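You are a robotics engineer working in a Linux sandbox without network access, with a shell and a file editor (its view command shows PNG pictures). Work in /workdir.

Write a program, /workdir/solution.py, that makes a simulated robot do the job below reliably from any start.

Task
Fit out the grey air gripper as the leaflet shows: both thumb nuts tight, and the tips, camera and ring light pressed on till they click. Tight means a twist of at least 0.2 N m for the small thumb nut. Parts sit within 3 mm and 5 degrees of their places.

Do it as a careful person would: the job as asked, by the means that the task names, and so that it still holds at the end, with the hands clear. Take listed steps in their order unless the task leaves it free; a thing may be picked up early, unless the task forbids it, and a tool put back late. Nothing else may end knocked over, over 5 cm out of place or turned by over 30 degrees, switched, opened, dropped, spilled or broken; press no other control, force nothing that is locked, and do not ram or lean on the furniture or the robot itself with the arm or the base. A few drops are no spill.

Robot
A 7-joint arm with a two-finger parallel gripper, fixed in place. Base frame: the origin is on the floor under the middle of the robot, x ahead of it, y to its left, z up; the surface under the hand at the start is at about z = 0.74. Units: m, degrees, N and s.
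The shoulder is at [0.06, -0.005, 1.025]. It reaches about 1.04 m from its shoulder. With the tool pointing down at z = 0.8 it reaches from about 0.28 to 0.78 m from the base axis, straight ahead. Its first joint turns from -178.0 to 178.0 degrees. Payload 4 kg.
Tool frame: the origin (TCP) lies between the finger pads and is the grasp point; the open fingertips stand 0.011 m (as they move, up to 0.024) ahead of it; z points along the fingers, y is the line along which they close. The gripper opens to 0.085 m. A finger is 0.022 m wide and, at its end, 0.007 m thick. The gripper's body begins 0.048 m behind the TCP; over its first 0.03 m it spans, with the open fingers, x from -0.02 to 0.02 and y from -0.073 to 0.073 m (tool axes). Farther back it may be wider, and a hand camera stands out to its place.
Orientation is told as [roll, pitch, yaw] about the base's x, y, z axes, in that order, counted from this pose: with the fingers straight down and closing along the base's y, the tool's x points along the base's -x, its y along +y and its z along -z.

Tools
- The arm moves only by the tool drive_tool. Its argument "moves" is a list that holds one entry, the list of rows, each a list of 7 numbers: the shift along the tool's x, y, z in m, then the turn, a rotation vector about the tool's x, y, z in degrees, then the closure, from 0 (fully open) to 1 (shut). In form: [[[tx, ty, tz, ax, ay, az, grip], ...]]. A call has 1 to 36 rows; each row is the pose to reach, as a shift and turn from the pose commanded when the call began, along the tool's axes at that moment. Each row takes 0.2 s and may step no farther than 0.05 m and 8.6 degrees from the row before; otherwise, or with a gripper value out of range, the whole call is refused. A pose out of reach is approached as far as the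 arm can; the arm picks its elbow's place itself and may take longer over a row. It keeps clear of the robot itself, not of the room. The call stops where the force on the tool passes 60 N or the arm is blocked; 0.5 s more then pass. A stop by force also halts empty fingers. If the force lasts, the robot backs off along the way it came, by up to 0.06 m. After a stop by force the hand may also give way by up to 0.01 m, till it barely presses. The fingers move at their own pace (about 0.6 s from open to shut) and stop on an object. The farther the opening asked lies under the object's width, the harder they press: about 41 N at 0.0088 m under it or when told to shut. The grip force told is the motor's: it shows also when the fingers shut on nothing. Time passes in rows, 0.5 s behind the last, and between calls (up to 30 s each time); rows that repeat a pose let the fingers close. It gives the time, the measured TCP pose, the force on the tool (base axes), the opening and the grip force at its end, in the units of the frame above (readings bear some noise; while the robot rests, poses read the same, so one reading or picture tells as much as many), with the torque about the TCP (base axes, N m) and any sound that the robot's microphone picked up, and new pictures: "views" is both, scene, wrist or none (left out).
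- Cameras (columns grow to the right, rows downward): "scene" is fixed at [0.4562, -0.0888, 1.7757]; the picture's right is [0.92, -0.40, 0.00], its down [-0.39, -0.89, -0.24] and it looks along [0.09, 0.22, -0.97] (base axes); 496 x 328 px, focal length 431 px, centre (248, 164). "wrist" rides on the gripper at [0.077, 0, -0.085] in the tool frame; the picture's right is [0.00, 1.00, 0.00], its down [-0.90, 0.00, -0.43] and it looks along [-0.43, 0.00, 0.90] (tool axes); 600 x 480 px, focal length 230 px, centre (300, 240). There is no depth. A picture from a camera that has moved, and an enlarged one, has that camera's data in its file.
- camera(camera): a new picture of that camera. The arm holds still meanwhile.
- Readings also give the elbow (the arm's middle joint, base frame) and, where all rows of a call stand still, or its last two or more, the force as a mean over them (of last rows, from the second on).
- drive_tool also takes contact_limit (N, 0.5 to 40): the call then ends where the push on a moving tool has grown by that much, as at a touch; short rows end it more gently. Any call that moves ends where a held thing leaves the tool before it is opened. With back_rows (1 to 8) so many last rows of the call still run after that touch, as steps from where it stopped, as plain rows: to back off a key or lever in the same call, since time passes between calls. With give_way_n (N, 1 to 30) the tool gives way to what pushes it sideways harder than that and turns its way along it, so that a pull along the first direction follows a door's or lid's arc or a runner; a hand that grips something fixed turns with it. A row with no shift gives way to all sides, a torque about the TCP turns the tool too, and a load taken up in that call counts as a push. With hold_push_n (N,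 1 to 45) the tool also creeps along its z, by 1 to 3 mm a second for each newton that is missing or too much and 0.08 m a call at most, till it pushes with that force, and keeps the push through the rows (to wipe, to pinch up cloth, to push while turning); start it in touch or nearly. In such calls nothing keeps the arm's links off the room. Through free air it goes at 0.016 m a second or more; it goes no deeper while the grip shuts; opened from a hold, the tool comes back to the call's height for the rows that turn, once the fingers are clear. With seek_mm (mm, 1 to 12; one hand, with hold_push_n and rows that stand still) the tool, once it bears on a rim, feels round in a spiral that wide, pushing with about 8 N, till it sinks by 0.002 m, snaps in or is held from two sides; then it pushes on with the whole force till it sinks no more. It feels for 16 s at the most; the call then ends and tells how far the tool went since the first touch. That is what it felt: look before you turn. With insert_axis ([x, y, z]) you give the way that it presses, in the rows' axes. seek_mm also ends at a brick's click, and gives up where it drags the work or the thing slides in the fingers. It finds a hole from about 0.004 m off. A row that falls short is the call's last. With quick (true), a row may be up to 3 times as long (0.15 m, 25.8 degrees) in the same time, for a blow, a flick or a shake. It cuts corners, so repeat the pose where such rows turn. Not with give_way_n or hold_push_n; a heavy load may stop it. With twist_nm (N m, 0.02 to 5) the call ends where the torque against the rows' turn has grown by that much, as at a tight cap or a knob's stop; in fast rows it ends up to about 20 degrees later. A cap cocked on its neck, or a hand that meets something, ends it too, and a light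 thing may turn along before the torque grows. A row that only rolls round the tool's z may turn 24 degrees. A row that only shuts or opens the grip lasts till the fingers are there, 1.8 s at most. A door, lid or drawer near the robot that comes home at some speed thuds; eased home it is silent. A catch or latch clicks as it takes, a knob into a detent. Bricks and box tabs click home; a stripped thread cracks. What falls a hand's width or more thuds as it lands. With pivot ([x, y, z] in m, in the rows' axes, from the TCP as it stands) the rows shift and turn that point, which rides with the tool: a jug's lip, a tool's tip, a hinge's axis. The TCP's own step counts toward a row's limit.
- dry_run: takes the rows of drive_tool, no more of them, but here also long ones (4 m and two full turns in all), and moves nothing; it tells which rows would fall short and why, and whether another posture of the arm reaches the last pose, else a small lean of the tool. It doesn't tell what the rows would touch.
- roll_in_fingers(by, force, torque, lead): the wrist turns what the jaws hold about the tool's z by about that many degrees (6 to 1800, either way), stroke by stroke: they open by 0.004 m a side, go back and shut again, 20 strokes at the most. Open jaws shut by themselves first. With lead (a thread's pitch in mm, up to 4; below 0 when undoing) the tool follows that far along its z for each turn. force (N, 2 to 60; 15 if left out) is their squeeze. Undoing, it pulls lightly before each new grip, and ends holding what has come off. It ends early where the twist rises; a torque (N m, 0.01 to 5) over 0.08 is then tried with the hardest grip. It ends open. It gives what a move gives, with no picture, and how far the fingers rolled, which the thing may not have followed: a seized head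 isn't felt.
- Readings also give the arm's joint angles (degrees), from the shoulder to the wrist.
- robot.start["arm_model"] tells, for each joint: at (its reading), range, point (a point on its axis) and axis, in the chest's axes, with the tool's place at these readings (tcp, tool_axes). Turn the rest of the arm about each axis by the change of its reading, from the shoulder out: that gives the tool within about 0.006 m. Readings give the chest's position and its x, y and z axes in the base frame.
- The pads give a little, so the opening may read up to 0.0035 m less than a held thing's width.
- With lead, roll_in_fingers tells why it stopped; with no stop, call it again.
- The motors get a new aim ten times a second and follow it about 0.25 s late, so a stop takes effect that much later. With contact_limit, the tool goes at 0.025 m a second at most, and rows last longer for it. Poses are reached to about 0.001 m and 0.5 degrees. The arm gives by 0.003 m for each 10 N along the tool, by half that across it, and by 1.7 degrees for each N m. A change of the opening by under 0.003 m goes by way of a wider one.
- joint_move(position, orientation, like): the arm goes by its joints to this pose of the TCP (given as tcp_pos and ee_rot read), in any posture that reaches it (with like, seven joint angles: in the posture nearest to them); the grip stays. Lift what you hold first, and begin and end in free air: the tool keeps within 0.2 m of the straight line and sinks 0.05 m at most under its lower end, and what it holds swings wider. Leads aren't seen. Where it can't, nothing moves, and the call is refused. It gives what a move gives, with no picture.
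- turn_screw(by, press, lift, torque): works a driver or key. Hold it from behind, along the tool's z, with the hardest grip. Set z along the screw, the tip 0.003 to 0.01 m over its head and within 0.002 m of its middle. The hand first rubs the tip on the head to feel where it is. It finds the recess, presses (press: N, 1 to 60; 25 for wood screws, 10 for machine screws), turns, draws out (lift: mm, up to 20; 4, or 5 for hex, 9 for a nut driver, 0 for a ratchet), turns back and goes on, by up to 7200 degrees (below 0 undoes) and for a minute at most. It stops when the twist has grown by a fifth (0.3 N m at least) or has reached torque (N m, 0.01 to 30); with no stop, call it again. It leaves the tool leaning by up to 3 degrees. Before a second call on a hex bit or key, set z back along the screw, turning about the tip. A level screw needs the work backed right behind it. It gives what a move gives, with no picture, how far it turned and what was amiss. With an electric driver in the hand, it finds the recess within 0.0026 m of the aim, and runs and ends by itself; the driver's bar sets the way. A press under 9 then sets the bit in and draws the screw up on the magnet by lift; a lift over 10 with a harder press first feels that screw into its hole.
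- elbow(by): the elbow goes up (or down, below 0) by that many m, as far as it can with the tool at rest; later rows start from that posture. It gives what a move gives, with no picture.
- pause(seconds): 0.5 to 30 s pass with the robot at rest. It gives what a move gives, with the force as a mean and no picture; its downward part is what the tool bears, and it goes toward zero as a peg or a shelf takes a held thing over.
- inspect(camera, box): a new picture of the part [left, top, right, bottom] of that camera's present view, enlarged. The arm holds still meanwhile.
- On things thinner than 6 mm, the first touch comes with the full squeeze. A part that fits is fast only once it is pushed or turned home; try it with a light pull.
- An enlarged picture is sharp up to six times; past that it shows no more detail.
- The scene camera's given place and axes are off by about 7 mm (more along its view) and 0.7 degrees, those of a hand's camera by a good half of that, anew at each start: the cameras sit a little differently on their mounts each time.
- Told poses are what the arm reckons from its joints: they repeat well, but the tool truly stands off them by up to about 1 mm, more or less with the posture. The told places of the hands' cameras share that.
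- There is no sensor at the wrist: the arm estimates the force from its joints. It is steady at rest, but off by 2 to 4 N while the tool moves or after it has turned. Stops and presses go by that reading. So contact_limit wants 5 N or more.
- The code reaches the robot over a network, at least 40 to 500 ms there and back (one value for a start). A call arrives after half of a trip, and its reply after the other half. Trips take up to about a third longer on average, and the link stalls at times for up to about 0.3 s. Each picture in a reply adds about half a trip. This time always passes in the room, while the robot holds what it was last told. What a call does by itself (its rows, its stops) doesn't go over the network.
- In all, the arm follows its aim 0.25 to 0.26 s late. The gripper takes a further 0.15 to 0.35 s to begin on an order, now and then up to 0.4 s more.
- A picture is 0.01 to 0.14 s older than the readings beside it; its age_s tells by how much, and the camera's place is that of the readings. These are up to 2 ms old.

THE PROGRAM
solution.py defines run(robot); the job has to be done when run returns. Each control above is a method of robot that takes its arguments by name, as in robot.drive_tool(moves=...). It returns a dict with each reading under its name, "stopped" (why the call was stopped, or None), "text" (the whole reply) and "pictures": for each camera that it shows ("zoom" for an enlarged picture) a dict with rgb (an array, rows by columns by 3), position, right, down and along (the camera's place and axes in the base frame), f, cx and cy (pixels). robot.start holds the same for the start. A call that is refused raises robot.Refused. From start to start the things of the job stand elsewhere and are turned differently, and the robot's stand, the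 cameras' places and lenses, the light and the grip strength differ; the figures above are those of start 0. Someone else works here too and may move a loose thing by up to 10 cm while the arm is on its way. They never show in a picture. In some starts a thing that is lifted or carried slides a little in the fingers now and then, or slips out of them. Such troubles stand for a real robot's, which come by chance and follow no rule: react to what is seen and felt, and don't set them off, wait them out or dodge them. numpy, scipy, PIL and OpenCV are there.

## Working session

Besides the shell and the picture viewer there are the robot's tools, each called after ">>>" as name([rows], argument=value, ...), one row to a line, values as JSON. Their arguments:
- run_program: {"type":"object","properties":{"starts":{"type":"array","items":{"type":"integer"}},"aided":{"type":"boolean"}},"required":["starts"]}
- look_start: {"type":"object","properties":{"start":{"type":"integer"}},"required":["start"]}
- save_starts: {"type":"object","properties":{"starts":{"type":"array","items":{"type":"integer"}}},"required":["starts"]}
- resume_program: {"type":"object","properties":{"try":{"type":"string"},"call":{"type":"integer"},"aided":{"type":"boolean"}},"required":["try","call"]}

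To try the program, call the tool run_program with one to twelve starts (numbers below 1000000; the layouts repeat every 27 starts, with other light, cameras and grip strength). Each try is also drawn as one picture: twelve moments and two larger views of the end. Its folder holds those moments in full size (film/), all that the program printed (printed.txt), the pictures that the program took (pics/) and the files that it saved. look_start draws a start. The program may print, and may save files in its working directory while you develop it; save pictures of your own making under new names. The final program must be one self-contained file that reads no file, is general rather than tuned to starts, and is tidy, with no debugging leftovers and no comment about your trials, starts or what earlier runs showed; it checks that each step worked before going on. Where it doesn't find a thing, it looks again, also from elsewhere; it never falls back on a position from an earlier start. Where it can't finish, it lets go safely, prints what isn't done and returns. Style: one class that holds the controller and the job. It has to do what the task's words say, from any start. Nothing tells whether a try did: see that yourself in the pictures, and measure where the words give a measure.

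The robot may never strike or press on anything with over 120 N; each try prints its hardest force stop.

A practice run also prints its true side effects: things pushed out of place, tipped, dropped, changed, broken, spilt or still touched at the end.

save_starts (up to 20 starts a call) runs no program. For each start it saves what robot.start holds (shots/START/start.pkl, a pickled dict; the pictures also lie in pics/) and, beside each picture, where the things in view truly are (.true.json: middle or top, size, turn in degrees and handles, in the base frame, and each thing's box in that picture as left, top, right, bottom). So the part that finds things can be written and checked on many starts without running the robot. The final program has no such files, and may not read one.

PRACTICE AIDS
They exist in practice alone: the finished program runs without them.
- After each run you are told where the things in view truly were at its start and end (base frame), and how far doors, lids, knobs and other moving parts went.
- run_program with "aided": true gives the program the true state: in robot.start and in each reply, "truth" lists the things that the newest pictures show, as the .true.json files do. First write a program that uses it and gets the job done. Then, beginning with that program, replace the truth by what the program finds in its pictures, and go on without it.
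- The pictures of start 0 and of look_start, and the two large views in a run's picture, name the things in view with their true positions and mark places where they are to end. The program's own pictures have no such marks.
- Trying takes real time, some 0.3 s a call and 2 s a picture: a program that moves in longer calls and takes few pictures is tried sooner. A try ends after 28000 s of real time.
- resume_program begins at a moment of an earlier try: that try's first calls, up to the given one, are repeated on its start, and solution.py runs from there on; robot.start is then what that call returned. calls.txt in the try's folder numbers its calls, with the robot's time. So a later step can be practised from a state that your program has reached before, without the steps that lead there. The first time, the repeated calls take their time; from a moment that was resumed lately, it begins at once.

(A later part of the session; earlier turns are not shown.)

View /workdir/m_end049.png

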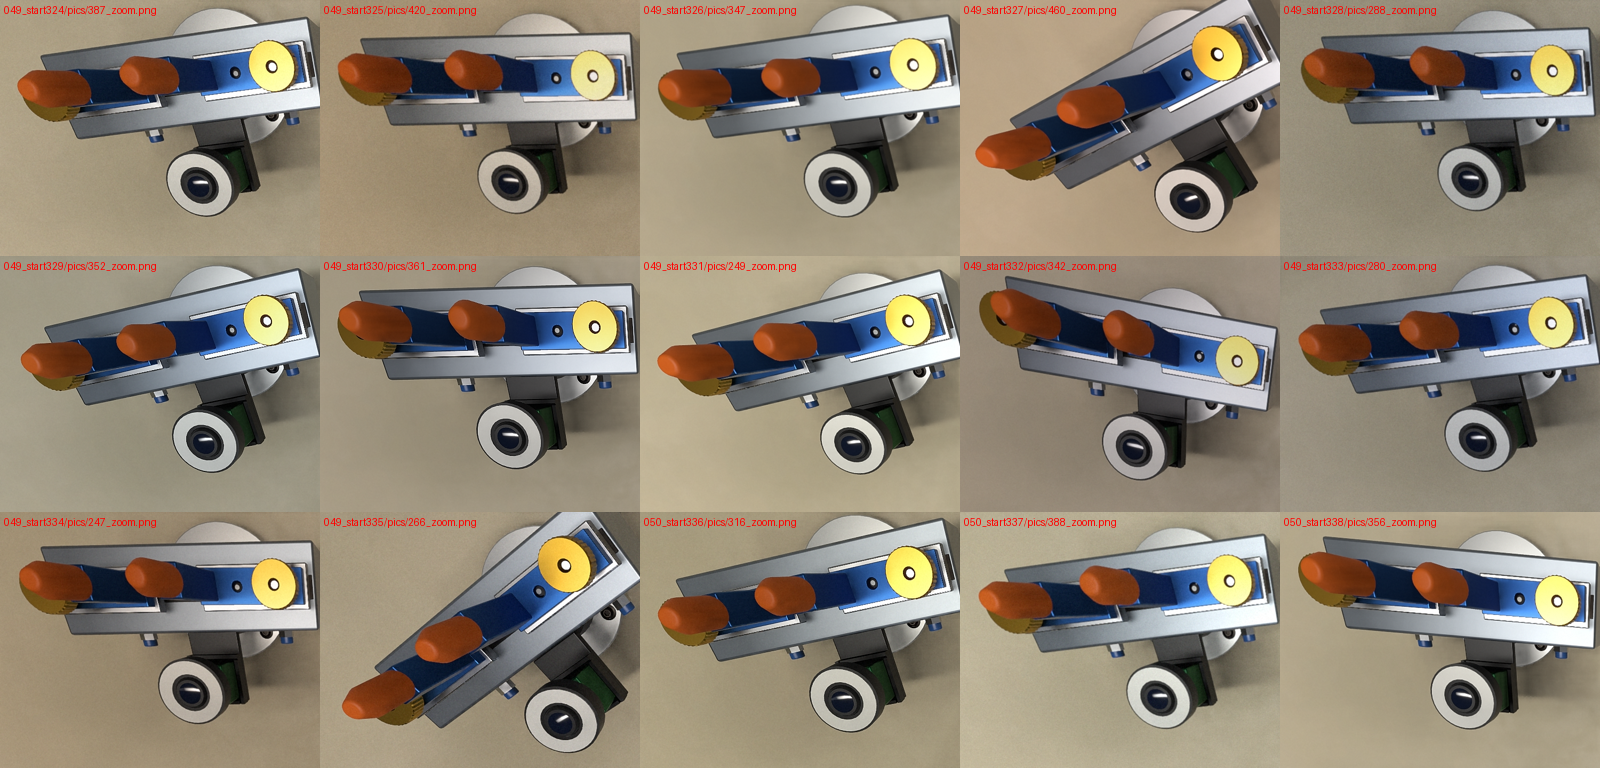

